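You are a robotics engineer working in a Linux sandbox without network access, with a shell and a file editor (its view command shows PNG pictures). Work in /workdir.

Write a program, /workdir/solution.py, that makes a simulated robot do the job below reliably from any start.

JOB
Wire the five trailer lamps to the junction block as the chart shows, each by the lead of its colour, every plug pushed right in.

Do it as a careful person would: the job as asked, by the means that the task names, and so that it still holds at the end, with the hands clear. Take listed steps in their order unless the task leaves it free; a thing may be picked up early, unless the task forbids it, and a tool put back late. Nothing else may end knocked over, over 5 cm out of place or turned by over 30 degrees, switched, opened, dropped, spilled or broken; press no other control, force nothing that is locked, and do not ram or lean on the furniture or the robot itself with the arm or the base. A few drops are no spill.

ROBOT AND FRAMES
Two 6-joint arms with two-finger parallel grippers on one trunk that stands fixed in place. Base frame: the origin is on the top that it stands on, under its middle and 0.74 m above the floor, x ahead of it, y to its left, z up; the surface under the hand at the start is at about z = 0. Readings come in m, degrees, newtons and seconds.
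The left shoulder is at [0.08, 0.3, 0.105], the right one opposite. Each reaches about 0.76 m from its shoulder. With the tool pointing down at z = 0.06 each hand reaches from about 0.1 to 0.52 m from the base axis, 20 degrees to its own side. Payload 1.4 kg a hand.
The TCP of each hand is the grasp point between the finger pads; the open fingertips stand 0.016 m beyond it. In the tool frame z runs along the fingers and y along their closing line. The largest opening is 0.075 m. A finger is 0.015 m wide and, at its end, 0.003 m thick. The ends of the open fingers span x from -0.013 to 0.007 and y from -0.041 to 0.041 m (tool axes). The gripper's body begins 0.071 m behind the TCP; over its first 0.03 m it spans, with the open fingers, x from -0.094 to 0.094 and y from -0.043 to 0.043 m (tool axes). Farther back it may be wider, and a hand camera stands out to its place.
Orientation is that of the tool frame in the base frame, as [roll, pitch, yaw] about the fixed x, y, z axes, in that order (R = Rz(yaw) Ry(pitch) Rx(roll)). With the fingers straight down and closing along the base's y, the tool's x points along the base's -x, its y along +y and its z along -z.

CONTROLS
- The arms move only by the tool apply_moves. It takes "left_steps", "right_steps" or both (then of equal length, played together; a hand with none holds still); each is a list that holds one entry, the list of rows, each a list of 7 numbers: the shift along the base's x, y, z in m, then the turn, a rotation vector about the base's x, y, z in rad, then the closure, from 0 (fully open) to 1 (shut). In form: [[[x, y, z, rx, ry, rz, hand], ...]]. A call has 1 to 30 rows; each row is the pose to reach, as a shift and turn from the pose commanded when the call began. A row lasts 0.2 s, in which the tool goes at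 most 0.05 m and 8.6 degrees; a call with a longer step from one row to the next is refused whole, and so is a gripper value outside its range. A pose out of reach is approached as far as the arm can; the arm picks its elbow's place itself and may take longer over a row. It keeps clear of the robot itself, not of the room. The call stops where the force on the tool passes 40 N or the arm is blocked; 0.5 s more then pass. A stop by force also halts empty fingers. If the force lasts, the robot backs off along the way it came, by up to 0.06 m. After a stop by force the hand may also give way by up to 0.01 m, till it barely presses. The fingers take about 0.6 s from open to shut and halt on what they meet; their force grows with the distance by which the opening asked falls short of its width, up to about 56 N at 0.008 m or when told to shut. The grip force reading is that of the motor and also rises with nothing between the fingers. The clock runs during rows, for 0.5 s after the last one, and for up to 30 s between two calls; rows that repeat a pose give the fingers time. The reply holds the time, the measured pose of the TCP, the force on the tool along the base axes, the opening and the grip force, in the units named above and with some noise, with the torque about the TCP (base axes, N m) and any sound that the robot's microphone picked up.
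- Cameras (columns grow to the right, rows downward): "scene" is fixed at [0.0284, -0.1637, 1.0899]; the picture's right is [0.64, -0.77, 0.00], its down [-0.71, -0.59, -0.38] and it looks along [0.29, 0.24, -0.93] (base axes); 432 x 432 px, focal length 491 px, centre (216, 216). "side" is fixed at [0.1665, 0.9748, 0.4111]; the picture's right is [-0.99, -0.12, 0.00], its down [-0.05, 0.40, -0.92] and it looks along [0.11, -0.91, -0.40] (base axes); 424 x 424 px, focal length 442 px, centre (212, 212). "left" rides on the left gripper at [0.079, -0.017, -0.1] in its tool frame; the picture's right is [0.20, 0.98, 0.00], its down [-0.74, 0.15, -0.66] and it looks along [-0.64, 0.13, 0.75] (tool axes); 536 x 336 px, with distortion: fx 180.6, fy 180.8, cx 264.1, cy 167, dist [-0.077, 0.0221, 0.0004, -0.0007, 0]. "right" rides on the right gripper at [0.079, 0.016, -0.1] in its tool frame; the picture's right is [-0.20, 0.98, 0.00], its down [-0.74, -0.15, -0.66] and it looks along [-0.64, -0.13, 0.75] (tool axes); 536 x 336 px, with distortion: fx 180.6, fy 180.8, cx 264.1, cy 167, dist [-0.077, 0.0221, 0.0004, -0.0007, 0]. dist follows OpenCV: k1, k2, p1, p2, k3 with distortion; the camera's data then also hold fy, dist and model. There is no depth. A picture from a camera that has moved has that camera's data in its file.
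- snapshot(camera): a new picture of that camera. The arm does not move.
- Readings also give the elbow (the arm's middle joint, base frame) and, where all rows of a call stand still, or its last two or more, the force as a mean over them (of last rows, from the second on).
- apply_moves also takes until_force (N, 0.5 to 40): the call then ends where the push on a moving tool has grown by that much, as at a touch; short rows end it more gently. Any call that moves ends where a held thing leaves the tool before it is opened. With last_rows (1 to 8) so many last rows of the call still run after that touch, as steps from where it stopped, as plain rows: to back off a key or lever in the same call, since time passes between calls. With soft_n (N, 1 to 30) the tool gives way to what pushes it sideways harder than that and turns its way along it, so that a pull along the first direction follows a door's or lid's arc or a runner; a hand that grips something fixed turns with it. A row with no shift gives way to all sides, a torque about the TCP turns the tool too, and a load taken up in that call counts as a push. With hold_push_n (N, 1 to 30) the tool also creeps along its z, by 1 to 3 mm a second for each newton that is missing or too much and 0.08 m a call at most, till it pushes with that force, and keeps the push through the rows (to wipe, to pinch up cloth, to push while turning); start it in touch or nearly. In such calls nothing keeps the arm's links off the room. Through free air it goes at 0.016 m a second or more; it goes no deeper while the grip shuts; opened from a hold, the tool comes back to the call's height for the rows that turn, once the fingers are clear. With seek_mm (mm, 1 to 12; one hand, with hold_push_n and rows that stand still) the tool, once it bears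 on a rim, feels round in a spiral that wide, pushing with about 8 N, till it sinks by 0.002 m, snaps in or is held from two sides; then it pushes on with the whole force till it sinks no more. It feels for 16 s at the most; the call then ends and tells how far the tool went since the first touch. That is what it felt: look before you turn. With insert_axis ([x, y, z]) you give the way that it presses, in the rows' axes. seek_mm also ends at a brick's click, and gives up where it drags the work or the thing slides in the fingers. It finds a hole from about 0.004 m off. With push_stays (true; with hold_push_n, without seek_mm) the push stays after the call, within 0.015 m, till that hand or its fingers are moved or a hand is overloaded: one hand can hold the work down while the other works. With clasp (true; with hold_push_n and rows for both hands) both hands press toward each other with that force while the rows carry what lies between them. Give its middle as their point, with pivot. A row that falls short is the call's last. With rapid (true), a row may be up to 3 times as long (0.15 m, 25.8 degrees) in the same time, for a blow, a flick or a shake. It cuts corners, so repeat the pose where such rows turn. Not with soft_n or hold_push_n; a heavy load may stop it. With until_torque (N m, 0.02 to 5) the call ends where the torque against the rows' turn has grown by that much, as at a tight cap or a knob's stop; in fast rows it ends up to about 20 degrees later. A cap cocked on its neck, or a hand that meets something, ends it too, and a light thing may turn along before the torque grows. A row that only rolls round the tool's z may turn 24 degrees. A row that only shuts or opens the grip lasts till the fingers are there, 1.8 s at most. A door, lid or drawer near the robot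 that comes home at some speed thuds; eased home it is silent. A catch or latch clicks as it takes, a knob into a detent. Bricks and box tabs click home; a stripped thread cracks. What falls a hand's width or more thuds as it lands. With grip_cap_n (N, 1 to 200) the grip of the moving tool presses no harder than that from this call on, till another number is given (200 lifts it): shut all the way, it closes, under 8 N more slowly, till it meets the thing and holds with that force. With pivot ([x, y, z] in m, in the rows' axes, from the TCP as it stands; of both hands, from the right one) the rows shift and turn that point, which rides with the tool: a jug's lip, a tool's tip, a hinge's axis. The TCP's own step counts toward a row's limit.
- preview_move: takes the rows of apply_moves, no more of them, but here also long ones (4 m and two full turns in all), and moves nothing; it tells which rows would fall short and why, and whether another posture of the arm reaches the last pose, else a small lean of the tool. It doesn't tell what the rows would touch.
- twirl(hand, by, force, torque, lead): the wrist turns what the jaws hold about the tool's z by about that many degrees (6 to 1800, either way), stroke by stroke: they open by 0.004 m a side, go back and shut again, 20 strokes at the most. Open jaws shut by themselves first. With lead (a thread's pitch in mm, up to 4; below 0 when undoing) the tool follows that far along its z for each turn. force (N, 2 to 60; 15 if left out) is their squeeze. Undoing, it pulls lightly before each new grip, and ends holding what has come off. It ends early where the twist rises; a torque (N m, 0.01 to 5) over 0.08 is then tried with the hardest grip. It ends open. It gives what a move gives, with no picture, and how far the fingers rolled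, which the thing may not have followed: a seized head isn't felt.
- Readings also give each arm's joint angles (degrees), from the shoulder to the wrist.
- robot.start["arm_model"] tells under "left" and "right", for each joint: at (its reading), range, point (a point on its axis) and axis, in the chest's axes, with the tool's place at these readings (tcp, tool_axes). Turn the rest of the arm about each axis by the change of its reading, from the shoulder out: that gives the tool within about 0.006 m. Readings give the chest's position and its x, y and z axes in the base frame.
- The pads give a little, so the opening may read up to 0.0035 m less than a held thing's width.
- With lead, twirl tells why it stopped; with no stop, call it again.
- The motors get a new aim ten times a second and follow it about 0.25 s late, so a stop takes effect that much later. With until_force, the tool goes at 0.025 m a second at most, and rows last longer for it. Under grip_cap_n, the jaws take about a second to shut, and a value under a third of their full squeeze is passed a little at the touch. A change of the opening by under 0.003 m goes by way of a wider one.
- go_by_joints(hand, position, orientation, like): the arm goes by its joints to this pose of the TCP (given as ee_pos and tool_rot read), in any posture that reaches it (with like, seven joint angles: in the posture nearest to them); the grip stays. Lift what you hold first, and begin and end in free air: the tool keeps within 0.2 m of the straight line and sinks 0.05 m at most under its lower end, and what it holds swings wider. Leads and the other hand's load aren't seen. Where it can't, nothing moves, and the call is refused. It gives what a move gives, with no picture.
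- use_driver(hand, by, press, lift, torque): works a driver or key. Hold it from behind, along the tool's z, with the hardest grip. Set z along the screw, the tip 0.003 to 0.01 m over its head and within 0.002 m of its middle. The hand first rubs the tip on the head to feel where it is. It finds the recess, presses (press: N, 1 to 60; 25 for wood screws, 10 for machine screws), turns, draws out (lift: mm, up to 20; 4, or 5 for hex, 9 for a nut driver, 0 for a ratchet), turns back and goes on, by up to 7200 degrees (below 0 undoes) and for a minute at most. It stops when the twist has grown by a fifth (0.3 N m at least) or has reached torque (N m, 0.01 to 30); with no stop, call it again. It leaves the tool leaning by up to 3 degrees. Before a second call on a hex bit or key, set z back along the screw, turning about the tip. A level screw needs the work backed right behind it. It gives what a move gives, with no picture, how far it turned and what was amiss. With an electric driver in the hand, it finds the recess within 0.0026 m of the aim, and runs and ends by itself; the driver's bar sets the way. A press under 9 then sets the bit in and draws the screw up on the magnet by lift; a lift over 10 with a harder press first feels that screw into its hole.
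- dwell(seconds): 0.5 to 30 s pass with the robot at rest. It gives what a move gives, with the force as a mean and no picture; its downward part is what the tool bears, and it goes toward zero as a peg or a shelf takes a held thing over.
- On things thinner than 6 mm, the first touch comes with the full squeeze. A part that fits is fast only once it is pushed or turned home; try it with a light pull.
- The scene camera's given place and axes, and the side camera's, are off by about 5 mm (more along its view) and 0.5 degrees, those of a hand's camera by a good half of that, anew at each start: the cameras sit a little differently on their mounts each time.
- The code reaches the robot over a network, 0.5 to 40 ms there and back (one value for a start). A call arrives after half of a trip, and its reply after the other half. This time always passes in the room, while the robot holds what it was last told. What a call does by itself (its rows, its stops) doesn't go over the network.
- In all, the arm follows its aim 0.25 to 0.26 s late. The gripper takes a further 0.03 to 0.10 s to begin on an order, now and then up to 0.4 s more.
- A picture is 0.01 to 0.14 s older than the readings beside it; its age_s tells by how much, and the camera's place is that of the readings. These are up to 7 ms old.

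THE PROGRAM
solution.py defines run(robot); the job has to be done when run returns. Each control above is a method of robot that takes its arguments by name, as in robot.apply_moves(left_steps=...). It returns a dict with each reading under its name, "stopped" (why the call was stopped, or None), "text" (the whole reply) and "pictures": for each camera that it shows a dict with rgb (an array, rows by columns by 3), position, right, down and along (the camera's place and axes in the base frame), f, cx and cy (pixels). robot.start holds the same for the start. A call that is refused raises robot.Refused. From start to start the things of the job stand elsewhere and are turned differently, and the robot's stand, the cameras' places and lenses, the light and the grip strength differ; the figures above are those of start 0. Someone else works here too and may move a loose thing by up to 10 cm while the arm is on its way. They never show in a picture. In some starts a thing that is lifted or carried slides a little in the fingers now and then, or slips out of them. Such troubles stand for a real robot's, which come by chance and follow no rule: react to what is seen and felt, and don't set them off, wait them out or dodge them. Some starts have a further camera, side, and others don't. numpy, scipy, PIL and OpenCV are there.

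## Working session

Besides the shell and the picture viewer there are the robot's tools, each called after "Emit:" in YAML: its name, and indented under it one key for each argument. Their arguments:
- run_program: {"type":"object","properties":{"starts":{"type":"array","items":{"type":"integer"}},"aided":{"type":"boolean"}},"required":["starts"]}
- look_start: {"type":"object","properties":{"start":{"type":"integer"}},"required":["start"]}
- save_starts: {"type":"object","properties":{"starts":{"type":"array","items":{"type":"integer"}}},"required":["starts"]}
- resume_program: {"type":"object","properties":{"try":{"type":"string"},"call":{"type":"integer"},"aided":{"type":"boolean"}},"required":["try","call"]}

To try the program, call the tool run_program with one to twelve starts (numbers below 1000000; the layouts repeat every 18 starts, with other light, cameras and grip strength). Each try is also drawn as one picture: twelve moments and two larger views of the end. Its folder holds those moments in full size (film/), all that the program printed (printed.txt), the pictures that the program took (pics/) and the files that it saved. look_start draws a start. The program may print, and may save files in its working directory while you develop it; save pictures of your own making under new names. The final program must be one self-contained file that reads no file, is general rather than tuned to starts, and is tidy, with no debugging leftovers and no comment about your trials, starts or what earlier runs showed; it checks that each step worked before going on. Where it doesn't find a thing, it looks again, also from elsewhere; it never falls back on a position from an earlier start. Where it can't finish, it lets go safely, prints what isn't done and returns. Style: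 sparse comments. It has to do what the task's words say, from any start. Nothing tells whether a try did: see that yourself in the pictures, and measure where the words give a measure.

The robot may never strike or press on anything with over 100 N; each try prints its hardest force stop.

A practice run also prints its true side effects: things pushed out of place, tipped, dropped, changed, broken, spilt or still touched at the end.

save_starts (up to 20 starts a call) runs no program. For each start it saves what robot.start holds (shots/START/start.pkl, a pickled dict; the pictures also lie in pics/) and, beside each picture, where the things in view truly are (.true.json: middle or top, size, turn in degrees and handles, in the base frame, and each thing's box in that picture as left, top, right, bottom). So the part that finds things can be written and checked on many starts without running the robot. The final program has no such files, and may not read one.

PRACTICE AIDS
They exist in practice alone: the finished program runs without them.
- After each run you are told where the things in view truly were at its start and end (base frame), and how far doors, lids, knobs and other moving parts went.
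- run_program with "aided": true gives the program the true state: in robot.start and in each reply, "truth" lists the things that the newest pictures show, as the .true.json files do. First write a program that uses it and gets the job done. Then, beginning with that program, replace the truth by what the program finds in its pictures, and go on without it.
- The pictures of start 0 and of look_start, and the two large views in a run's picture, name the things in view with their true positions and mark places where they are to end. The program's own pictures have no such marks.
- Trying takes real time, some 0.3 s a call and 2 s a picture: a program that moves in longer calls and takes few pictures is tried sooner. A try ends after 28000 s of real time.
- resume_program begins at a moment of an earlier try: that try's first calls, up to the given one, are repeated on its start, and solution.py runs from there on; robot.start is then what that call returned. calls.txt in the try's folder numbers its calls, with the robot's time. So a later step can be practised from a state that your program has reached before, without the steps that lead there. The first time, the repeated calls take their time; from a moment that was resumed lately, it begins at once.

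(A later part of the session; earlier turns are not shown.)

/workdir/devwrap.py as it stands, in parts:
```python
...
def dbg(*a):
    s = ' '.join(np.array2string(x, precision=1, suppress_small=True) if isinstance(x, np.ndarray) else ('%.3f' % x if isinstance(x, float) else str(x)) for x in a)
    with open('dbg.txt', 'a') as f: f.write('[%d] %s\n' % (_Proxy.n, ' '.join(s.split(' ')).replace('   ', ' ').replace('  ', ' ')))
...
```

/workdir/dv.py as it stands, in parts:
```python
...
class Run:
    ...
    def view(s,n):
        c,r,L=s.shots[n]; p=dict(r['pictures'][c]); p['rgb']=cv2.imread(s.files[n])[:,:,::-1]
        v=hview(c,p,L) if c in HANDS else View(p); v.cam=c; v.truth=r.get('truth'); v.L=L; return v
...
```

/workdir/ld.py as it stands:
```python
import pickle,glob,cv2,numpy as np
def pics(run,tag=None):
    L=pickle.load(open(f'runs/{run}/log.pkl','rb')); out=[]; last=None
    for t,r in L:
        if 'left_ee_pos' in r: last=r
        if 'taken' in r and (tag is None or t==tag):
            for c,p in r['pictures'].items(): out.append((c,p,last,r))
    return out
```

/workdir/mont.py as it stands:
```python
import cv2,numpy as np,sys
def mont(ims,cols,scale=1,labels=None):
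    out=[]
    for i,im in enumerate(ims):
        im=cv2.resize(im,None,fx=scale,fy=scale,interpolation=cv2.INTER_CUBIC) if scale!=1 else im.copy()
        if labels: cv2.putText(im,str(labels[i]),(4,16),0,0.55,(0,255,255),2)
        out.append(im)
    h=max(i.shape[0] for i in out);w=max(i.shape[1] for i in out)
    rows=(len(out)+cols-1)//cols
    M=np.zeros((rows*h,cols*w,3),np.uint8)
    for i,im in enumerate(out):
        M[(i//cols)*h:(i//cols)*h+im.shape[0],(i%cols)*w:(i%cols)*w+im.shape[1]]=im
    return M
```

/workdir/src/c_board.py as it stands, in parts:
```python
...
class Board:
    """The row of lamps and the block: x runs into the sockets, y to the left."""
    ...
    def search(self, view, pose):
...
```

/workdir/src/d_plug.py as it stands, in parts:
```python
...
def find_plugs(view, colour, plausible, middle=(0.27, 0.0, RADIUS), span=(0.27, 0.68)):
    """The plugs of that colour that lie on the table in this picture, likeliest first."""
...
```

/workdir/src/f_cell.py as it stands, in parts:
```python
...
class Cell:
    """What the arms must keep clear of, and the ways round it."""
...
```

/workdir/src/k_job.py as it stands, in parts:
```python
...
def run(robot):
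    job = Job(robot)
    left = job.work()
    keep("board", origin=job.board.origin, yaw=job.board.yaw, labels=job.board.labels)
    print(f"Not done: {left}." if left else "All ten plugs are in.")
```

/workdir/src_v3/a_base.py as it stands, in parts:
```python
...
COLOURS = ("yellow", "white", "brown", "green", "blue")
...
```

View /workdir/runs/009_start31/film.png

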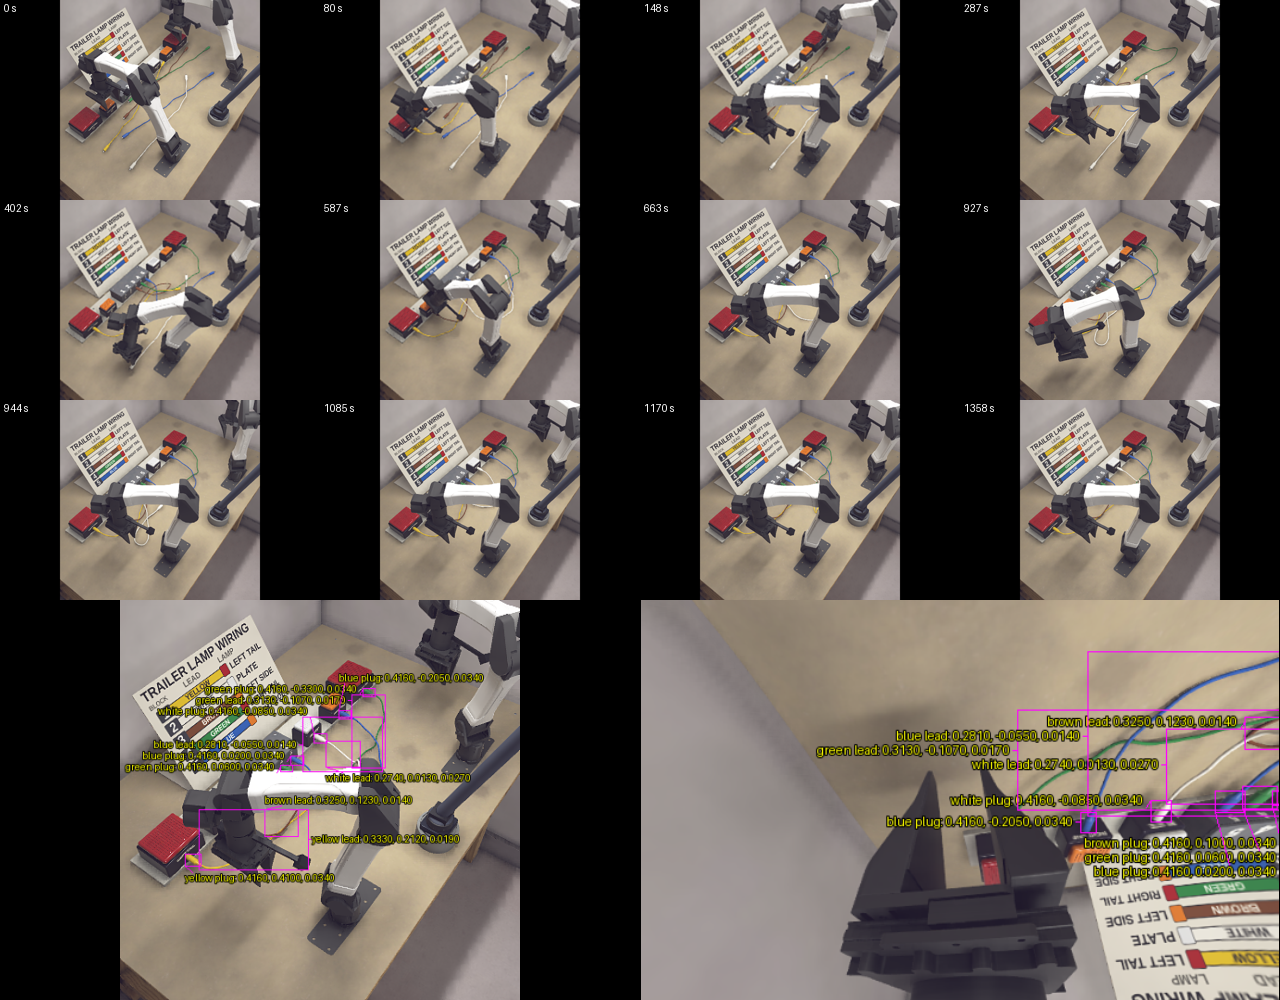

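```bash
cd /workdir; for s in 21 22 25; do echo == $s; python3 - <<E
import re
L=open('runs/009_start$s/dbg.txt').read().split('\n')
g=[i for i,l in enumerate(L) if 'GRASP' in l]+[len(L)]
for a,b in zip(g,g[1:]):
    seg=L[a:b]
    if any('MISS' in l for l in seg):
        last=None
        for l in seg:
            if re.search(r'\] hold',l): last=l; continue
            if re.search(r'GRASP|\] held|contact|MISS|HOME|NOT IN|SHORT|relaxed',l):
                if 'contact' in l: print(last[:150])
                print(l[:150])
E
done
```

```text
== 21
[24] GRASP brown left behind 0.017 [ 338.3 -118.6 6.5] -98.990 flip 0 lean 35 roll 0 -> 3 entry 0 cost 0.000
[36] held [-3. 0. -0.3] lean 31.894
[42] hold [-3.1 0.3 0.3] lean 32.435 0.775 tip [-8.8 1.4 4.6] true (399 102 39) tilt 91
[47] contact 2.303 
[53] relaxed [ 0.5 -0.2 -0.2]
[54] MISS 0 0.001 true (413 100 35) tilt 89
[63] hold [-1.8 0.4 -0.5] lean 32.723 0.697 tip [-5.8 0.5 4.8] true (401 101 41) tilt 89
[66] contact 1.117 
[72] relaxed [ 2.2 -0.9 -1.1]
[73] MISS 0 0.003 true (413 100 35) tilt 87
[78] hold [-2.9 0.2 0.2] lean 32.635 0.772 tip [-11.8 -0.6 3.8] true (396 100 39) tilt 89
[82] contact -0.446 
[88] relaxed [ 3. -0.7 -0.3]
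[89] MISS 0 -0.001 true (413 100 35) tilt 88
[90] NOT IN
[257] GRASP yellow right behind 0.017 [ 356.1 -331.4 6.5] -93.417 flip 0 lean 35 roll 0 -> 1 entry 20 cost 0.667
[269] held [-3.6 0. -1.2] lean 34.340
[277] hold [-1.9 -0.4 -1. ] lean 35.035 0.903 tip [-8. -1.4 2.6] true (398 178 38) tilt 92
[282] contact 3.970 
[288] relaxed [ 0. 1.5 -0.6]
[289] MISS 0 0.001 true (413 180 34) tilt 91
[294] hold [-1.9 -0.5 -1.4] lean 36.571 0.775 tip [-12.6 -0.6 8. ] true (393 178 45) tilt 90
[299] contact 2.030 
[305] relaxed [ 0.7 1.3 -0.2]
[306] MISS 0 0.003 true (412 180 34) tilt 89
[313] hold [-1.4 -0.5 -1.3] lean 35.325 0.882 tip [-7.1 -0.3 1.7] true (398 179 38) tilt 91
[318] contact 4.379 
[324] relaxed [0.6 1.1 0.3]
[325] MISS 0 -0.001 true (413 180 34) tilt 90
[326] NOT IN
== 22
[24] GRASP brown left behind 0.017 [ 329.7 -180.6 6.5] -95.059 flip 0 lean 35 roll 0 -> 3 entry 0 cost 0.000
[38] held [-2.7 0. 0.8] lean 32.993
[44] hold [-4.1 0.4 0.8] lean 32.769 0.839 tip [-8.7 0.1 3.6] true (350 101 37) tilt 93
[50] contact 3.360 
[56] relaxed [-0.7 -0.5 -0.3]
[57] MISS 0 0.001 true (363 100 34) tilt 89
[62] hold [-4. 0.5 0.8] lean 33.245 0.688 tip [-12.9 0.4 7.5] true (346 101 43) tilt 89
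[66] contact -0.431 
[72] relaxed [ 1.9 -0.1 -1. ]
[73] MISS 0 0.003 true (362 100 35) tilt 87
[78] hold [-3.1 0.4 0.8] lean 33.098 0.714 tip [-11.6 -0.7 2.4] true (346 100 37) tilt 90
[82] contact 0.207 
[88] relaxed [ 2.7 -0.4 -0.2]
[89] MISS 0 -0.001 true (363 100 35) tilt 89
[90] NOT IN
[429] GRASP green right behind 0.017 [ 171.8 -338.  6.5] -85.587 flip 0 lean 35 roll -9 -> right tail entry 0 cost 0.300
[442] held [-1.1 0. -3.5] lean 33.367
[448] hold [-6.5 -0.6 -1.9] lean 36.935 0.779 tip [-8.6 0.1 2.8] true (349 -330 38) tilt 93
[451] contact -0.960 
[457] relaxed [ 3.3 -1. -0.7]
[458] MISS 0 0.001 true (363 -330 33) tilt 92
[467] hold [-6.4 -0.6 -2.3] lean 37.790 0.749 tip [-4.6 0.4 6.6] true (353 -330 41) tilt 95
[470] contact 0.989 
[476] relaxed [ 3.4 -1. -0.2]
[480] HOME right tail green 0.001 true (365 -330 33) tilt 94
== 25
[88] GRASP yellow right behind 0.017 [ 376.6 -310.  6.5] -83.197 flip 0 lean 35 roll 0 -> 1 entry 20 cost 0.667
[98] held [ 1.4 0. -2. ] lean 33.242
[104] hold [-3.2 -0.5 -0.3] lean 33.755 1.000 tip [-10. 0.4 4.6] true (396 180 40) tilt 91
[108] contact 1.600 
[114] relaxed [1.1 0.8 0.8]
[115] MISS 0 0.001 true (412 180 34) tilt 90
[122] hold [-3.2 -0.6 -0.3] lean 34.165 0.956 tip [-7. -0.4 5.3] true (399 179 41) tilt 89
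[125] contact 1.197 
[131] relaxed [-0.3 1.1 -1.3]
[132] MISS 0 0.003 true (411 180 35) tilt 88
[141] hold [-3.3 -0.5 -0.1] lean 34.253 0.857 tip [-5.8 -0.3 2.1] true (400 179 37) tilt 90
[145] contact 3.126 
[151] relaxed [-0.5 0.7 1.3]
[152] MISS 0 -0.001 true (412 180 35) tilt 89
[153] NOT IN
[207] GRASP yellow right behind 0.017 [ 310.4 -369.4 6.5] -68.777 flip 0 lean 35 roll 0 -> 1 entry 20 cost 1.467
[217] held [ 0.9 0. -1.9] lean 34.521
[223] hold [-1.5 -0.5 -1.6] lean 32.933 0.889 tip [-9. -1.7 4.2] true (396 178 39) tilt 90
[229] contact 5.015 
[235] relaxed [-0.6 0.7 0.6]
[236] MISS 0 0.001 true (413 180 35) tilt 88
[241] hold [-2.5 -0.5 -1. ] lean 34.586 0.819 tip [-11.9 -0.9 6.8] true (395 178 43) tilt 87
[246] contact 1.811 
[252] relaxed [ 0.7 0.7 -0.1]
[253] MISS 0 0.003 true (412 180 35) tilt 86
[262] hold [-1.7 -0.5 -1.1] lean 35.706 0.929 tip [-5.9 -1. 0.6] true (400 178 37) tilt 89
[266] contact 3.356 
[272] relaxed [ 0.5 0.9 -0.1]
[273] MISS 0 -0.001 true (413 180 35) tilt 87
[274] NOT IN
```

```bash
cd /workdir; python3 - <<'E' 2>&1 | head -40 | cut -c1-150
from dv import *
import cProfile,pstats
R=Run('009_start31')
ns=[n for n in sorted(R.shots) if 18<n<25]; V=[R.view(n) for n in ns]
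k=[r for n in R.keeps for t,r in R.keeps[n] if t=='board'][0]; B=Board(k['origin'],k['yaw']); cell=Cell(B,{})
def f():
    for v in V[-4:]:
        for c in COLOURS: find_plugs(v,c,cell.on_bench)
cProfile.run('f()','/tmp/p'); pstats.Stats('/tmp/p').sort_stats('cumtime').print_stats(22)
E
```

```text
Tue Dec 22 03:37:43 2026    /tmp/p

         8580918 function calls (8580542 primitive calls) in 19.347 seconds

   Ordered by: cumulative time
   List reduced from 192 to 22 due to restriction <22>

   ncalls  tottime  percall  cumtime  percall filename:lineno(function)
        1    0.000    0.000   19.347   19.347 {built-in method builtins.exec}
        1    0.000    0.000   19.347   19.347 <string>:1(<module>)
        1    0.019    0.019   19.347   19.347 <stdin>:6(f)
       20    0.178    0.009   19.328    0.966 core:659(find_plugs)
   470/94    0.002    0.000   17.052    0.181 {built-in method builtins.max}
      282    0.002    0.000   17.050    0.060 core:677(<genexpr>)
      188    0.005    0.000   16.756    0.089 core:559(on_table)
      188    0.050    0.000   16.741    0.089 core:528(fit_plug)
      752    0.270    0.000   14.626    0.019 core:106(solve)
    13724    0.301    0.000   14.077    0.001 core:534(residual)
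    14476    2.077    0.000   11.590    0.001 core:494(outline)
    16683    1.908    0.000    2.258    0.000 core:150(project)
    89308    0.572    0.000    1.735    0.000 core:47(unit)
    14852    0.414    0.000    1.471    0.000 core:566(make)
   135739    0.681    0.000    0.681    0.000 {method 'reduce' of 'numpy.ufunc' objects}
      287    0.033    0.000    0.616    0.002 core:627(likeness)
```

```bash
cd /workdir; grep -E "^\[(4[3-9]|5[0-4])\]" runs/009_start21/dbg.txt | cut -c1-170; echo; grep -E "^\[(27[89]|28[0-9])\]" runs/009_start21/dbg.txt | cut -c1-170; cat > t47.py <<'E'
import re,glob,sys,numpy as np
rows=[]
for d in sorted(glob.glob(f'runs/{sys.argv[1]}_start*')):
    F=[];P=[]
    for l in open(d+'/dbg.txt'):
        if 'GRASP' in l and '-> (' not in l: m=re.search(r'GRASP (\w+) (\w+).*-> (.*) entry (\S+)',l); g=m.groups()
        if '] hold' in l: h=[float(x) for x in re.findall(r'-?\d+\.\d*',l.split('hold')[1])]
        if '] contact' in l: c=float(l.split()[2]); F=[];P=[]
        if ' mv ' in l: f=[float(x) for x in re.findall(r'-?\d+\.\d*',l.split(' F ')[1])][:3]
        if '] push' in l: F.append((float(l.split()[2]),f[0],f[1],f[2],float(re.findall(r'-?\d+\.\d*',l.split('moved')[1])[0])))
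        if ('] HOME' in l or '] MISS' in l) and F:
            rows.append((g[2],g[1][0],g[3],d.split('start')[1],l.split(']')[0][1:],g[0][:2],'ok  ' if 'HOME' in l else 'MISS',h[0],h[3],c,len(F),F[-1])); F=[]
for r in sorted(rows,key=lambda r:r[7]): print('%-10s %s e%3s s%s:%-4s %s %s hold %4.1f lean %2.0f contact %4.1f n%d'%r[:11],'cmd %.0f F(%.0f %.0f %.0f) moved %.1f'%r[11])
E
python3 t47.py 009
```

```text
[43]  mv l 2 [ 4. -1.4 -1.9] [0. 0. 0.] -> t69.9 [399. 97.2 51.6] F [-2.5 0.7 -0.2] w11.9 
[44]  mv l 2 [ 4. -0. -1.4] [0. 0. 0.] -> t70.8 [403.1 96.8 49.5] F [-4.3 2.6 -1.8] w11.9 
[45]  mv l 2 [ 4. -0. -0.3] [0. 0. 0.] -> t71.8 [403.8 97.7 48.6] F [-4.6 1. -1.1] w11.9 
[46]  mv l 2 [ 4. -0. -0.8] [0. 0. 0.] -> t72.7 [405.4 98. 48.1] F [-6.5 1.4 1.7] w11.9 
[47]  mv l 2 [ 4. -0. -0.2] [0. 0. 0.] -> t73.6 [405.9 98.3 48.1] F [-8.9 2.2 6.3] w11.9 
[47] contact 2.303 
[48]  mv l 5 [33.7 -6.9 21.1] [-2.3 -8.4 1.9] -> t75.2 [410.3 98.3 50.1] F [-11.9 2.3 -1.2] w11.9 
[48] push 10.074 moved [1.4 0. 1.2] [-0. -0.2 0.2] 
[49]  mv l 3 [10.8 -2. 7.4] [-0.8 -2.9 0.8] -> t76.3 [413. 98.4 50.3] F [-16.2 1.6 -2.4] w11.9 
[49] push 12.895 moved [4.1 0.1 1.4] [-0.1 -0.9 0.5] 
[50]  mv l 3 [ 9.7 -1.6 7.3] [-0.8 -2.7 0.8] -> t77.4 [413.6 98.8 50.4] F [-13.7 -1.5 0.6] w11.9 
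[50] push 15.514 moved [4.7 0.5 1.5] [-0.2 -1.1 0.6] 
[51]  mv l 3 [ 8.7 -1.3 7.2] [-0.7 -2.5 0.8] -> t78.6 [414.4 98.7 51.2] F [-23.4 2.2 -3.4] w11.9 
[51] push 17.932 moved [5.5 0.4 2.3] [-0.2 -1.2 0.8] 
[52]  mv l 3 [ 7.7 -1. 6.9] [-0.7 -2.3 0.8] -> t79.7 [414.9 99. 51.3] F [-18.4 -2.3 -0.6] w11.9 
[52] push 20.148 moved [6. 0.7 2.4] [-0.3 -1.6 0.8] 
[53]  mv l 5 [-77.8 14.9 -50.5] [ 5.6 21.1 -5.9] -> t81.2 [409.4 98.1 48.7] F [-3.6 -1.9 2.5] w11.9 
[53] relaxed [ 0.5 -0.2 -0.2]
[54]  mv l 1 [ 0.5 -0.2 -0.2] [-0.3 0. 0.1] -> t82.0 [409.4 98. 48.7] F [ 0.5 -2.3 2.4] w11.9 
[54] MISS 0 0.001 true (413 100 35) tilt 89

[278]  mv r 2 [ 4. 1. -0.4] [0. 0. 0.] -> t413.9 [398.5 180.4 57.1] F [-4.8 -6.6 -0.6] w12.2 
[279]  mv r 2 [ 4. 0.4 -1.2] [0. 0. 0.] -> t414.9 [402.7 181.4 56. ] F [-3.3 -4.7 -0.4] w12.2 
[280]  mv r 2 [ 4. -0. -0.2] [0. 0. 0.] -> t415.8 [403.9 180.7 55.2] F [-5. -5.3 -1.6] w12.2 
[281]  mv r 2 [ 4. -0. -0.8] [0. 0. 0.] -> t416.7 [405.4 179.9 53.2] F [-6. -5.8 -1.1] w12.2 
[282]  mv r 2 [ 4. -0. -0.] [0. 0. 0.] -> t417.7 [406.8 179.6 53.1] F [-7.9 -6.4 2.3] w12.2 
[282] contact 3.970 
[283]  mv r 5 [33.5 -1.7 18.7] [ 1.8 -7.2 -4.7] -> t419.2 [412.8 178.1 54.3] F [-8.3 0.9 0.2] w12.2 
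[283] push 11.000 moved [ 3. -1.5 0.4] [ 0. -1.2 -0.5] 
[284]  mv r 3 [10.7 -1.2 6.7] [ 0.7 -2.4 -1.8] -> t420.5 [416.2 177.4 54.1] F [-21.4 -12.4 -3.8] w12.2 
[284] push 14.080 moved [ 6.4 -2.2 0.2] [-0.2 -1.5 -0.9] 
[285]  mv r 3 [ 9.7 -1.5 6.5] [ 0.7 -2.2 -1.7] -> t421.7 [417.6 176.7 55.1] F [-8.4 11.6 2.8] w12.2 
[285] push 16.940 moved [ 7.8 -2.9 1.2] [ 0. -2. -1.4] 
[286]  mv r 3 [ 8.7 -1.7 6.3] [ 0.6 -2. -1.6] -> t422.8 [419.1 176.3 54.7] F [-24.1 -5.6 -2.7] w12.2 
[286] push 19.580 moved [ 9.3 -3.3 0.8] [-0.1 -1.9 -1.7] 
[287]  mv r 3 [ 7.7 -1.8 5.9] [ 0.6 -1.8 -1.5] -> t423.9 [419.8 175.7 55.4] F [-17.5 6.2 -0.2] w12.2 
[287] push 22.000 moved [10. -3.9 1.5] [-0.1 -2.1 -2.1] 
[288]  mv r 5 [-77.1 7.2 -46.5] [-4.8 17.4 12.6] -> t425.5 [409.8 181.1 53.3] F [-5.2 -7.1 -5.2] w12.2 
[288] relaxed [ 0. 1.5 -0.6]
[289]  mv r 1 [ 0. 1.5 -0.6] [ 0. -0.5 -0.4] -> t426.2 [408.9 181.5 53.1] F [-6.1 -9.8 -3.2] w12.2 
[289] MISS 0 0.001 true (413 180 34) tilt 91
right tail r e  0 s22:458  gr MISS hold -6.5 lean 37 contact -1.0 n5 cmd 17 F(-7 -1 -15) moved 7.8
right tail r e  0 s22:480  gr ok   hold -6.4 lean 38 contact  1.0 n5 cmd 18 F(-12 -0 -12) moved 8.1
plate      l e  0 s31:570  wh ok   hold -5.3 lean 30 contact -1.7 n2 cmd 14 F(-14 2 -5) moved 7.8
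plate      l e  0 s30:385  wh ok   hold -5.2 lean 35 contact -2.7 n2 cmd 14 F(-15 7 -6) moved 7.4
plate      l e  0 s33:133  wh ok   hold -5.2 lean 32 contact -4.1 n3 cmd 17 F(-16 5 -4) moved 8.8
5          r e  0 s26:53   bl ok   hold -4.5 lean 37 contact  0.3 n2 cmd 14 F(-13 -4 -8) moved 6.4
plate      l e  0 s27:385  wh ok   hold -4.3 lean 34 contact -2.9 n2 cmd 14 F(-14 2 -3) moved 6.7
left side  l e  0 s21:175  br ok   hold -4.2 lean 38 contact -1.6 n5 cmd 18 F(-12 0 -13) moved 8.6
3          l e  0 s22:57   br MISS hold -4.1 lean 33 contact  3.4 n5 cmd 21 F(-24 -0 1) moved 5.2
3          l e  0 s22:73   br MISS hold -4.0 lean 33 contact -0.4 n5 cmd 21 F(-18 -2 -3) moved 7.8
left side  l e  0 s19:158  br ok   hold -3.6 lean 32 contact  1.7 n3 cmd 13 F(-12 -0 -2) moved 6.6
plate      l e  0 s21:388  wh ok   hold -3.5 lean 35 contact  0.0 n2 cmd 14 F(-17 6 -4) moved 7.3
left tail  l e  0 s22:424  ye ok   hold -3.3 lean 36 contact -1.1 n4 cmd 18 F(-14 -2 -10) moved 8.1
1          r e 20 s25:152  ye MISS hold -3.3 lean 34 contact  3.1 n5 cmd 22 F(-27 -6 -7) moved 8.9
4          r e  0 s25:453  gr ok   hold -3.3 lean 34 contact  1.7 n2 cmd 14 F(-12 -2 -3) moved 5.9
1          r e 20 s25:115  ye MISS hold -3.2 lean 34 contact  1.6 n5 cmd 22 F(-23 -0 -5) moved 11.0
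1          r e 20 s25:132  ye MISS hold -3.2 lean 34 contact  1.2 n5 cmd 22 F(-22 -3 -9) moved 10.5
3          l e  0 s21:54   br MISS hold -3.1 lean 32 contact  2.3 n5 cmd 20 F(-18 -2 -1) moved 6.0
3          l e  0 s22:89   br MISS hold -3.1 lean 33 contact  0.2 n5 cmd 22 F(-25 4 -6) moved 8.3
3          l e  0 s21:89   br MISS hold -2.9 lean 33 contact -0.4 n5 cmd 20 F(-24 1 -4) moved 8.8
4          r e  0 s31:223  gr ok   hold -2.8 lean 37 contact  2.5 n2 cmd 14 F(-13 -4 -4) moved 7.8
right side l e-28 s19:90   bl ok   hold -2.6 lean 34 contact -0.5 n2 cmd 14 F(-9 -4 -3) moved 9.7
3          l e  0 s22:244  br ok   hold -2.6 lean 35 contact  0.8 n2 cmd 14 F(-10 -0 0) moved 7.2
left side  l e  0 s27:59   br ok   hold -2.6 lean 32 contact  2.7 n4 cmd 15 F(-14 -2 -12) moved 6.3
plate      l e  0 s22:292  wh ok   hold -2.5 lean 34 contact -2.5 n2 cmd 14 F(-12 1 -2) moved 6.9
1          r e 20 s25:253  ye MISS hold -2.5 lean 35 contact  1.8 n5 cmd 22 F(-10 15 2) moved 10.2
right tail r e  0 s25:418  gr ok   hold -2.5 lean 35 contact -0.0 n3 cmd 14 F(-5 1 -6) moved 7.3
right side r e  0 s33:55   bl ok   hold -2.5 lean 35 contact  1.0 n2 cmd 12 F(-12 -1 -4) moved 3.5
3          l e  0 s30:51   br ok   hold -2.4 lean 34 contact  0.9 n2 cmd 13 F(-19 5 -7) moved 6.4
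left side  l e  0 s22:368  br ok   hold -2.2 lean 32 contact  7.0 n1 cmd 9 F(-14 0 2) moved -0.9
1          r e 20 s21:289  ye MISS hold -1.9 lean 35 contact  4.0 n5 cmd 22 F(-18 6 -0) moved 10.0
1          r e 20 s21:306  ye MISS hold -1.9 lean 37 contact  2.0 n5 cmd 22 F(-19 4 -4) moved 11.3
2          l e  0 s27:201  wh ok   hold -1.9 lean 34 contact  2.0 n1 cmd 9 F(-12 2 0) moved 3.0
left side  l e  0 s30:202  br ok   hold -1.9 lean 34 contact -0.4 n4 cmd 16 F(-13 -0 -10) moved 7.5
3          l e  0 s21:73   br MISS hold -1.8 lean 33 contact  1.1 n5 cmd 20 F(-23 4 -7) moved 7.8
1          l e  0 s27:310  ye ok   hold -1.8 lean 35 contact -0.5 n3 cmd 14 F(-11 2 -6) moved 8.7
1          r e 20 s25:273  ye MISS hold -1.7 lean 36 contact  3.4 n5 cmd 22 F(-27 -8 -4) moved 10.2
right tail r e  0 s31:160  gr ok   hold -1.7 lean 34 contact  1.2 n3 cmd 14 F(-15 1 -7) moved 6.5
left side  l e  0 s34:121  br ok   hold -1.7 lean 35 contact  1.6 n3 cmd 14 F(-11 0 -6) moved 5.7
left side  l e  0 s25:52   br ok   hold -1.5 lean 33 contact  2.3 n2 cmd 11 F(-10 0 -2) moved 3.7
1          r e 20 s25:236  ye MISS hold -1.5 lean 33 contact  5.0 n5 cmd 22 F(-29 -8 -4) moved 9.0
plate      l e  0 s28:167  wh ok   hold -1.5 lean 31 contact  2.3 n1 cmd 11 F(-13 5 -4) moved 4.6
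3          l e  0 s19:51   br ok   hold -1.4 lean 32 contact -0.5 n3 cmd 16 F(-15 2 -8) moved 7.2
1          r e 20 s21:325  ye MISS hold -1.4 lean 35 contact  4.4 n5 cmd 22 F(-17 7 -1) moved 10.4
left tail  l e  0 s26:121  ye ok   hold -1.4 lean 34 contact  7.1 n1 cmd 10 F(-6 4 0) moved 2.0
1          l e  0 s30:122  ye ok   hold -1.4 lean 34 contact  1.5 n4 cmd 17 F(-11 1 -11) moved 8.4
plate      l e  0 s19:291  wh ok   hold -1.3 lean 35 contact -1.5 n2 cmd 14 F(-20 9 -5) moved 6.9
1          l e  0 s24:244  ye ok   hold -1.2 lean 35 contact  4.0 n2 cmd 13 F(-12 2 -2) moved 6.2
2          l e  0 s25:202  wh ok   hold -1.1 lean 29 contact -1.2 n3 cmd 14 F(-15 2 -6) moved 7.8
3          l e  0 s27:93   br ok   hold -1.0 lean 34 contact  2.0 n3 cmd 15 F(-13 2 -4) moved 5.5
3          l e  0 s26:157  br ok   hold -0.9 lean 32 contact  4.4 n2 cmd 14 F(-15 3 -2) moved 5.4
5          r e  0 s34:88   bl ok   hold -0.8 lean 34 contact  2.8 n2 cmd 14 F(-15 -2 -5) moved 5.5
left tail  l e  0 s34:330  ye ok   hold -0.8 lean 35 contact  0.9 n5 cmd 17 F(-14 -0 -17) moved 9.2
2          l e  0 s24:428  wh ok   hold -0.7 lean 33 contact  1.5 n3 cmd 17 F(-11 1 -8) moved 6.6
2          l e  0 s28:61   wh ok   hold -0.6 lean 32 contact  1.0 n2 cmd 12 F(-14 1 -7) moved 6.5
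5          l e  0 s31:90   bl ok   hold -0.6 lean 36 contact  1.2 n2 cmd 14 F(-10 -3 -0) moved 6.3
3          r e  0 s31:127  br ok   hold -0.6 lean 32 contact  3.8 n1 cmd 11 F(-20 -13 -4) moved 6.7
5          l e  0 s22:133  bl ok   hold -0.4 lean 34 contact  1.9 n2 cmd 14 F(-14 3 -5) moved 5.3
right side l e-20 s27:239  bl ok   hold -0.4 lean 38 contact  2.4 n2 cmd 14 F(-13 2 -4) moved 6.7
3          r e  0 s34:189  br ok   hold -0.4 lean 33 contact  1.8 n2 cmd 14 F(-11 3 -0) moved 7.0
2          l e  0 s19:208  wh ok   hold -0.3 lean 32 contact -2.2 n4 cmd 16 F(-20 2 -4) moved 8.1
left tail  l e  0 s19:519  ye ok   hold -0.3 lean 35 contact  0.4 n3 cmd 14 F(-12 1 -6) moved 6.1
2          l e  0 s21:252  wh ok   hold -0.3 lean 33 contact -0.1 n3 cmd 15 F(-11 -0 -3) moved 6.2
2          l e  0 s22:333  wh ok   hold -0.3 lean 32 contact -0.3 n2 cmd 13 F(-11 1 -3) moved 5.3
3          l e  0 s25:317  br ok   hold -0.3 lean 32 contact  2.4 n1 cmd 10 F(-9 -0 2) moved 5.4
4          r e  0 s26:227  gr ok   hold -0.3 lean 36 contact -0.4 n3 cmd 17 F(-14 -4 -6) moved 9.0
left tail  l e  0 s31:57   ye ok   hold -0.3 lean 34 contact  2.4 n1 cmd 9 F(-11 -1 -0) moved 2.0
right tail r e  0 s24:317  gr ok   hold -0.2 lean 32 contact  2.6 n1 cmd 10 F(-2 -4 3) moved 4.8
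right side l e-28 s21:428  bl ok   hold  0.0 lean 33 contact  1.1 n2 cmd 14 F(-9 -2 -2) moved 8.3
4          r e  0 s24:60   gr ok   hold  0.0 lean 32 contact  2.4 n2 cmd 14 F(-9 1 -1) moved 7.8
5          l e  0 s27:164  bl ok   hold  0.0 lean 33 contact  1.2 n3 cmd 16 F(-10 -2 -4) moved 7.3
left tail  l e  0 s30:86   ye ok   hold -0.0 lean 32 contact  2.8 n3 cmd 14 F(-16 -1 -5) moved 6.8
left tail  l e  0 s28:339  ye ok   hold  0.1 lean 34 contact  2.9 n3 cmd 16 F(-13 -2 -7) moved 6.5
left tail  l e  0 s24:211  ye ok   hold  0.2 lean 34 contact  3.3 n4 cmd 16 F(-9 -0 -8) moved 5.4
plate      r e  0 s24:503  wh ok   hold  0.3 lean 32 contact  1.7 n2 cmd 12 F(-11 -2 -4) moved 3.9
5          l e  0 s19:122  bl ok   hold  0.4 lean 35 contact  0.5 n2 cmd 14 F(-8 -3 -4) moved 6.2
1          r e  0 s34:157  ye ok   hold  0.4 lean 36 contact  3.7 n2 cmd 14 F(-6 8 -1) moved 7.9
right side l e-28 s30:337  bl ok   hold  0.5 lean 35 contact  1.7 n2 cmd 14 F(-14 2 -2) moved 8.3
5          r e  0 s24:94   bl ok   hold  0.6 lean 35 contact  2.8 n2 cmd 13 F(-13 -2 -2) moved 6.1
3          l e  0 s28:304  br ok   hold  0.6 lean 32 contact  2.4 n2 cmd 12 F(-11 0 -5) moved 5.1
2          l e  0 s30:300  wh ok   hold  0.6 lean 34 contact  0.8 n2 cmd 12 F(-10 0 -4) moved 3.6
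right side r e  0 s24:129  bl ok   hold  0.7 lean 35 contact  0.3 n4 cmd 16 F(-11 -1 -5) moved 7.4
3          l e  0 s28:130  br ok   hold  0.7 lean 34 contact  1.5 n3 cmd 15 F(-14 3 -7) moved 6.8
left tail  l e  0 s33:197  ye ok   hold  0.7 lean 34 contact -0.1 n5 cmd 18 F(-12 -1 -13) moved 9.4
2          l e  0 s33:286  wh ok   hold  0.7 lean 40 contact  6.0 n1 cmd 10 F(-13 -3 4) moved -0.7
right side r e  0 s34:226  bl ok   hold  0.8 lean 34 contact  2.8 n3 cmd 14 F(-13 2 -9) moved 4.5
1          l e  0 s31:668  ye ok   hold  1.0 lean 33 contact  2.8 n3 cmd 14 F(-6 -2 -5) moved 6.4
2          l e  0 s31:287  wh ok   hold  1.1 lean 32 contact  2.1 n1 cmd 10 F(-15 3 0) moved 4.2
plate      l e-20 s34:371  wh ok   hold  1.1 lean 37 contact  0.5 n3 cmd 17 F(-13 1 -5) moved 9.7
left side  l e  0 s26:88   br ok   hold  1.2 lean 30 contact  1.5 n3 cmd 14 F(-12 1 -8) moved 6.1
3          l e  0 s21:214  br ok   hold  1.3 lean 34 contact  2.6 n2 cmd 13 F(-16 3 -4) moved 5.3
5          l e  0 s25:83   bl ok   hold  1.3 lean 35 contact -0.1 n1 cmd 11 F(-13 4 -4) moved 6.7
right tail r e  0 s27:420  gr ok   hold  1.3 lean 30 contact  2.1 n4 cmd 15 F(-16 -0 -10) moved 7.0
left side  l e  0 s28:95   br ok   hold  1.3 lean 31 contact  1.2 n2 cmd 11 F(-13 -0 -2) moved 4.9
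right side l e-20 s22:175  bl ok   hold  1.4 lean 33 contact -1.1 n3 cmd 17 F(-12 -2 -5) moved 11.4
3          r e  0 s24:383  br ok   hold  1.7 lean 29 contact  1.8 n2 cmd 14 F(-18 -4 -4) moved 8.4
right side l e-20 s28:205  bl ok   hold  1.7 lean 33 contact  4.9 n2 cmd 14 F(-18 7 -2) moved 5.8
left side  r e 20 s24:276  br ok   hold  1.9 lean 33 contact -1.1 n1 cmd 11 F(-13 -4 -2) moved 6.6
right tail r e  0 s19:417  gr ok   hold  2.0 lean 33 contact  4.2 n2 cmd 11 F(-12 -0 0) moved 3.6
3          r e  0 s33:92   br ok   hold  2.0 lean 30 contact  2.0 n2 cmd 14 F(-10 6 1) moved 8.7
2          r e  0 s34:478  wh ok   hold  2.0 lean 31 contact  0.8 n2 cmd 14 F(-14 -3 -3) moved 6.1
right side r e  0 s25:352  bl ok   hold  2.2 lean 33 contact  1.3 n3 cmd 14 F(-15 -2 -2) moved 4.5
4          l e  0 s27:128  gr ok   hold  2.2 lean 34 contact  3.0 n2 cmd 13 F(-14 2 -2) moved 6.1
left side  l e  0 s31:395  br ok   hold  2.2 lean 32 contact -0.0 n3 cmd 13 F(-18 -1 -4) moved 6.8
4          r e  0 s22:209  gr ok   hold  2.3 lean 35 contact  2.9 n2 cmd 14 F(-11 -2 -6) moved 6.9
right side l e-28 s31:336  bl ok   hold  2.4 lean 34 contact  2.5 n2 cmd 14 F(-6 -6 -1) moved 8.4
right tail r e  0 s30:164  gr ok   hold  2.8 lean 35 contact  4.1 n1 cmd 9 F(-16 -1 4) moved 3.1
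1          r e 20 s19:247  ye ok   hold  2.9 lean 34 contact  5.0 n2 cmd 14 F(-18 -13 -6) moved 8.1
right tail r e  0 s34:260  gr ok   hold  2.9 lean 33 contact  1.8 n4 cmd 17 F(-9 0 -9) moved 7.7
4          r e  0 s34:52   gr ok   hold  3.2 lean 34 contact  2.2 n3 cmd 17 F(-10 2 -5) moved 7.4
5          r e  0 s30:452  bl ok   hold  3.5 lean 26 contact  4.3 n2 cmd 14 F(-13 -2 -4) moved 7.0
4          l e  0 s21:139  gr ok   hold  3.9 lean 33 contact  3.9 n1 cmd 11 F(-4 -5 2) moved 4.9
left tail  l e  0 s21:474  ye ok   hold  4.5 lean 34 contact  2.8 n3 cmd 15 F(-15 -2 -6) moved 6.7
right side r e  0 s26:193  bl ok   hold  5.7 lean 31 contact  2.4 n4 cmd 16 F(-9 2 -7) moved 6.8
left tail  l e  0 s27:278  ye ok   hold  5.8 lean 34 contact  3.7 n2 cmd 12 F(-7 2 -2) moved 4.2
```

```bash
cd /workdir; ls runs/009_start21 runs/009_start31; python3 - <<'E'
from dv import *
import re
for s in ['008_start3','008_start5','008_start15','008_start2','009_start31']:
    R=Run(s); L=open(R.dir+'/dbg.txt').read().split('\n'); k=0
    for i,l in enumerate(L):
        if 'GRASP' in l: g=l; col=l.split()[2]
        if '] hold' in l: h=l
        if '] contact' in l: n0=int(l[1:l.index(']')])
        if ('] MISS' in l and re.search(r'true \(\d1[23] ',l)) or ('] HOME' in l and s.startswith('009') and k<3):
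            n=int(l[1:l.index(']')]); k+=1
            if k>3: continue
            print(s,g.split('GRASP')[1][:14],g.split('->')[1][:22],h[:45],l[:16])
            out=[]
            for m in range(n0,n0+8):
                r=R.calls[m][2]; hand=g.split()[3]
                if hand+'_ee_pos' not in r or 'truth' not in r: continue
                T=[t for t in r['truth'] if t['name']==col+' plug']
                t=min(T,key=lambda t:np.linalg.norm(np.array(t['centre'])-r[hand+'_ee_pos']))
                out.append('%.0f/%.0f|%.1f%s'%(t['centre'][0]*1e3,t['tilt'],r[hand+'_ee_pos'][0]*1e3,'*' if r.get('heard') else ''))
            print('     ',' '.join(out))
E
```

```text
runs/009_start21:
dbg.txt
pics
printed.txt
solution.py

runs/009_start31:
calls.txt
dbg.txt
film
film.png
log.pkl
pics
printed.txt
solution.py
008_start3  white left be  plate entry 0 cost 0. [440] hold [-10.6 -0. 0.7] lean 30.364 0.895  [450] MISS 0 0.0
      408/87|407.2 412/88|413.9 413/88|416.2 413/89|417.4 413/89|418.2 413/89|419.1 413/88|411.4 413/88|411.3
008_start3  yellow left b  1 entry 0 cost 3.096 [1009] hold [-5.4 0.4 -0.6] lean 34.771 0.903 [1021] MISS 0 0.
      410/87|408.8 411/87|412.1 413/87|414.2 413/87|414.9 413/87|415.5 413/87|416.0 413/87|411.0 413/87|410.9
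008_start3  yellow left b  1 entry 0 cost 3.096 [1028] hold [-5.7 0.4 -0.6] lean 35.252 0.953 [1038] MISS 0 0.
      408/86|406.5 411/86|411.5 411/86|412.3 412/85|413.6 413/86|415.4 413/86|416.1 413/85|411.2 413/86|411.0
008_start5  green right b  4 entry 0 cost 0.000 [244] hold [ 2. -0.2 -0.5] lean 33.549 0.737  [254] MISS 0 0.0
      409/104|400.5 411/104|402.9 411/104|403.9 411/104|404.5 411/104|405.3 412/104|406.1 412/104|401.9 412/104|401.9
008_start5  yellow right   1 entry 0 cost 2.000 [319] hold [-4.1 -0.1 1.2] lean 31.851 0.709  [329] MISS 0 0.0
      407/87|407.9 411/87|414.5 412/88|416.4 412/88|417.2 412/88|418.4 412/88|419.3 412/88|411.8 412/87|410.8
008_start5  yellow right   1 entry 0 cost 2.000 [336] hold [-3.6 -0.1 0.9] lean 32.419 0.730  [346] MISS 0 -0.
      408/89|407.8 411/89|414.1 413/90|417.0 413/90|417.9 414/90|419.0 413/90|419.5 413/89|412.4 413/89|412.2
008_start2  green right b  4 entry 0 cost 0.300 [109] hold [-7.6 -0.6 -3.2] lean 32.683 0.877 [120] MISS 0 0.0
      408/89|414.2 412/90|419.5 413/90|421.8 413/90|422.7 413/91|423.3 413/91|424.4 413/90|417.0 413/91|415.7
008_start2  green right b  4 entry 0 cost 0.300 [141] hold [-7.7 -0.5 -2.9] lean 35.034 0.845 [152] MISS 0 -0.
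      407/86|413.7 412/88|419.9 412/89|420.8 412/89|422.0 412/89|422.8 412/89|423.6 412/88|416.8 412/89|416.3
008_start2  green right b  4 entry 0 cost 0.300 [178] hold [-8.6 -0.4 -2.8] lean 33.680 0.915 [189] MISS -0.00
      409/90|415.2 411/90|419.5 413/90|421.7 413/91|422.6 413/91|423.5 413/91|424.0 413/90|417.5 413/91|415.8
009_start31  yellow left b  left tail entry 0 cos [46] hold [-0.3 0.2 -0.1] lean 33.917 0.820 t [57] HOME left t
      411/90|405.7 414/89|410.7* 415/89|408.6 415/88|408.8 415/88|408.6 415/88|399.3 415/88|202.5
009_start31  blue left beh  5 entry 0 cost 0.000 [78] hold [-0.6 0.2 -0.8] lean 35.608 0.698 t [90] HOME 5 blue
      409/89|401.8 412/89|407.5 416/90|411.1* 416/89|406.9 416/89|407.4 416/89|407.2 416/89|396.5
009_start31  brown right b  3 entry 0 cost 1.713 [117] hold [-0.6 -0.4 -3.6] lean 31.860 0.783 [127] HOME 3 bro
      409/88|403.6 415/88|413.3* 415/88|409.1 415/88|409.8 415/88|409.1 415/88|401.9 415/88|201.7
```

```bash
cd /workdir; ls; wc -l src/*.py; cat mk.py; free -m; nproc
```

```text
ba.py
ba2.py
col1.py
devwrap.py
dv.py
ed.py
geo.py
ld.py
lib0.py
mk.py
mont.py
pics
ring1.py
runs
sh.py
shots
sm.sh
solution.py
sq.py
src
src_v1
src_v2
src_v3
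start0
t1.py
t10.py
t11.py
t12.py
t13.py
t14.py
t15.py
t16.py
t17.py
t18.py
t19.py
t2.py
t20.py
t21.py
t22.py
t23.py
t24.py
t25.py
t26.py
t27.py
t28.py
t29.py
t3.py
t30.py
t31.py
t32.py
t33.py
t34.py
t35.py
t36.py
t37.py
t38.py
t39.py
t4.py
t40.py
t41.py
t42.py
t43.py
t44.py
t45.py
t46.py
t47.py
t5.py
t6.py
t7.py
t8.py
t9.py
v
x1.py
x2.py
   115 src/a_base.py
   172 src/b_view.py
   178 src/c_board.py
   315 src/d_plug.py
   252 src/e_arm.py
   120 src/f_cell.py
   196 src/g_plan.py
    48 src/h_chart.py
   214 src/j_watch.py
   355 src/k_job.py
  1965 total
import sys,glob
s=''.join(open(f).read() for f in sorted(glob.glob('/workdir/src/[a-y]_*.py')))
for f in sys.argv[1:]: s+=open(f).read()
s+=open('/workdir/devwrap.py').read()
compile(s,'x','exec'); open('/workdir/solution.py','w').write(s); print(len(s.split('\n')),'lines')
               total        used        free      shared  buff/cache   available
Mem:            3987         353        3484          13         385        3634
Swap:              0           0           0
2
```

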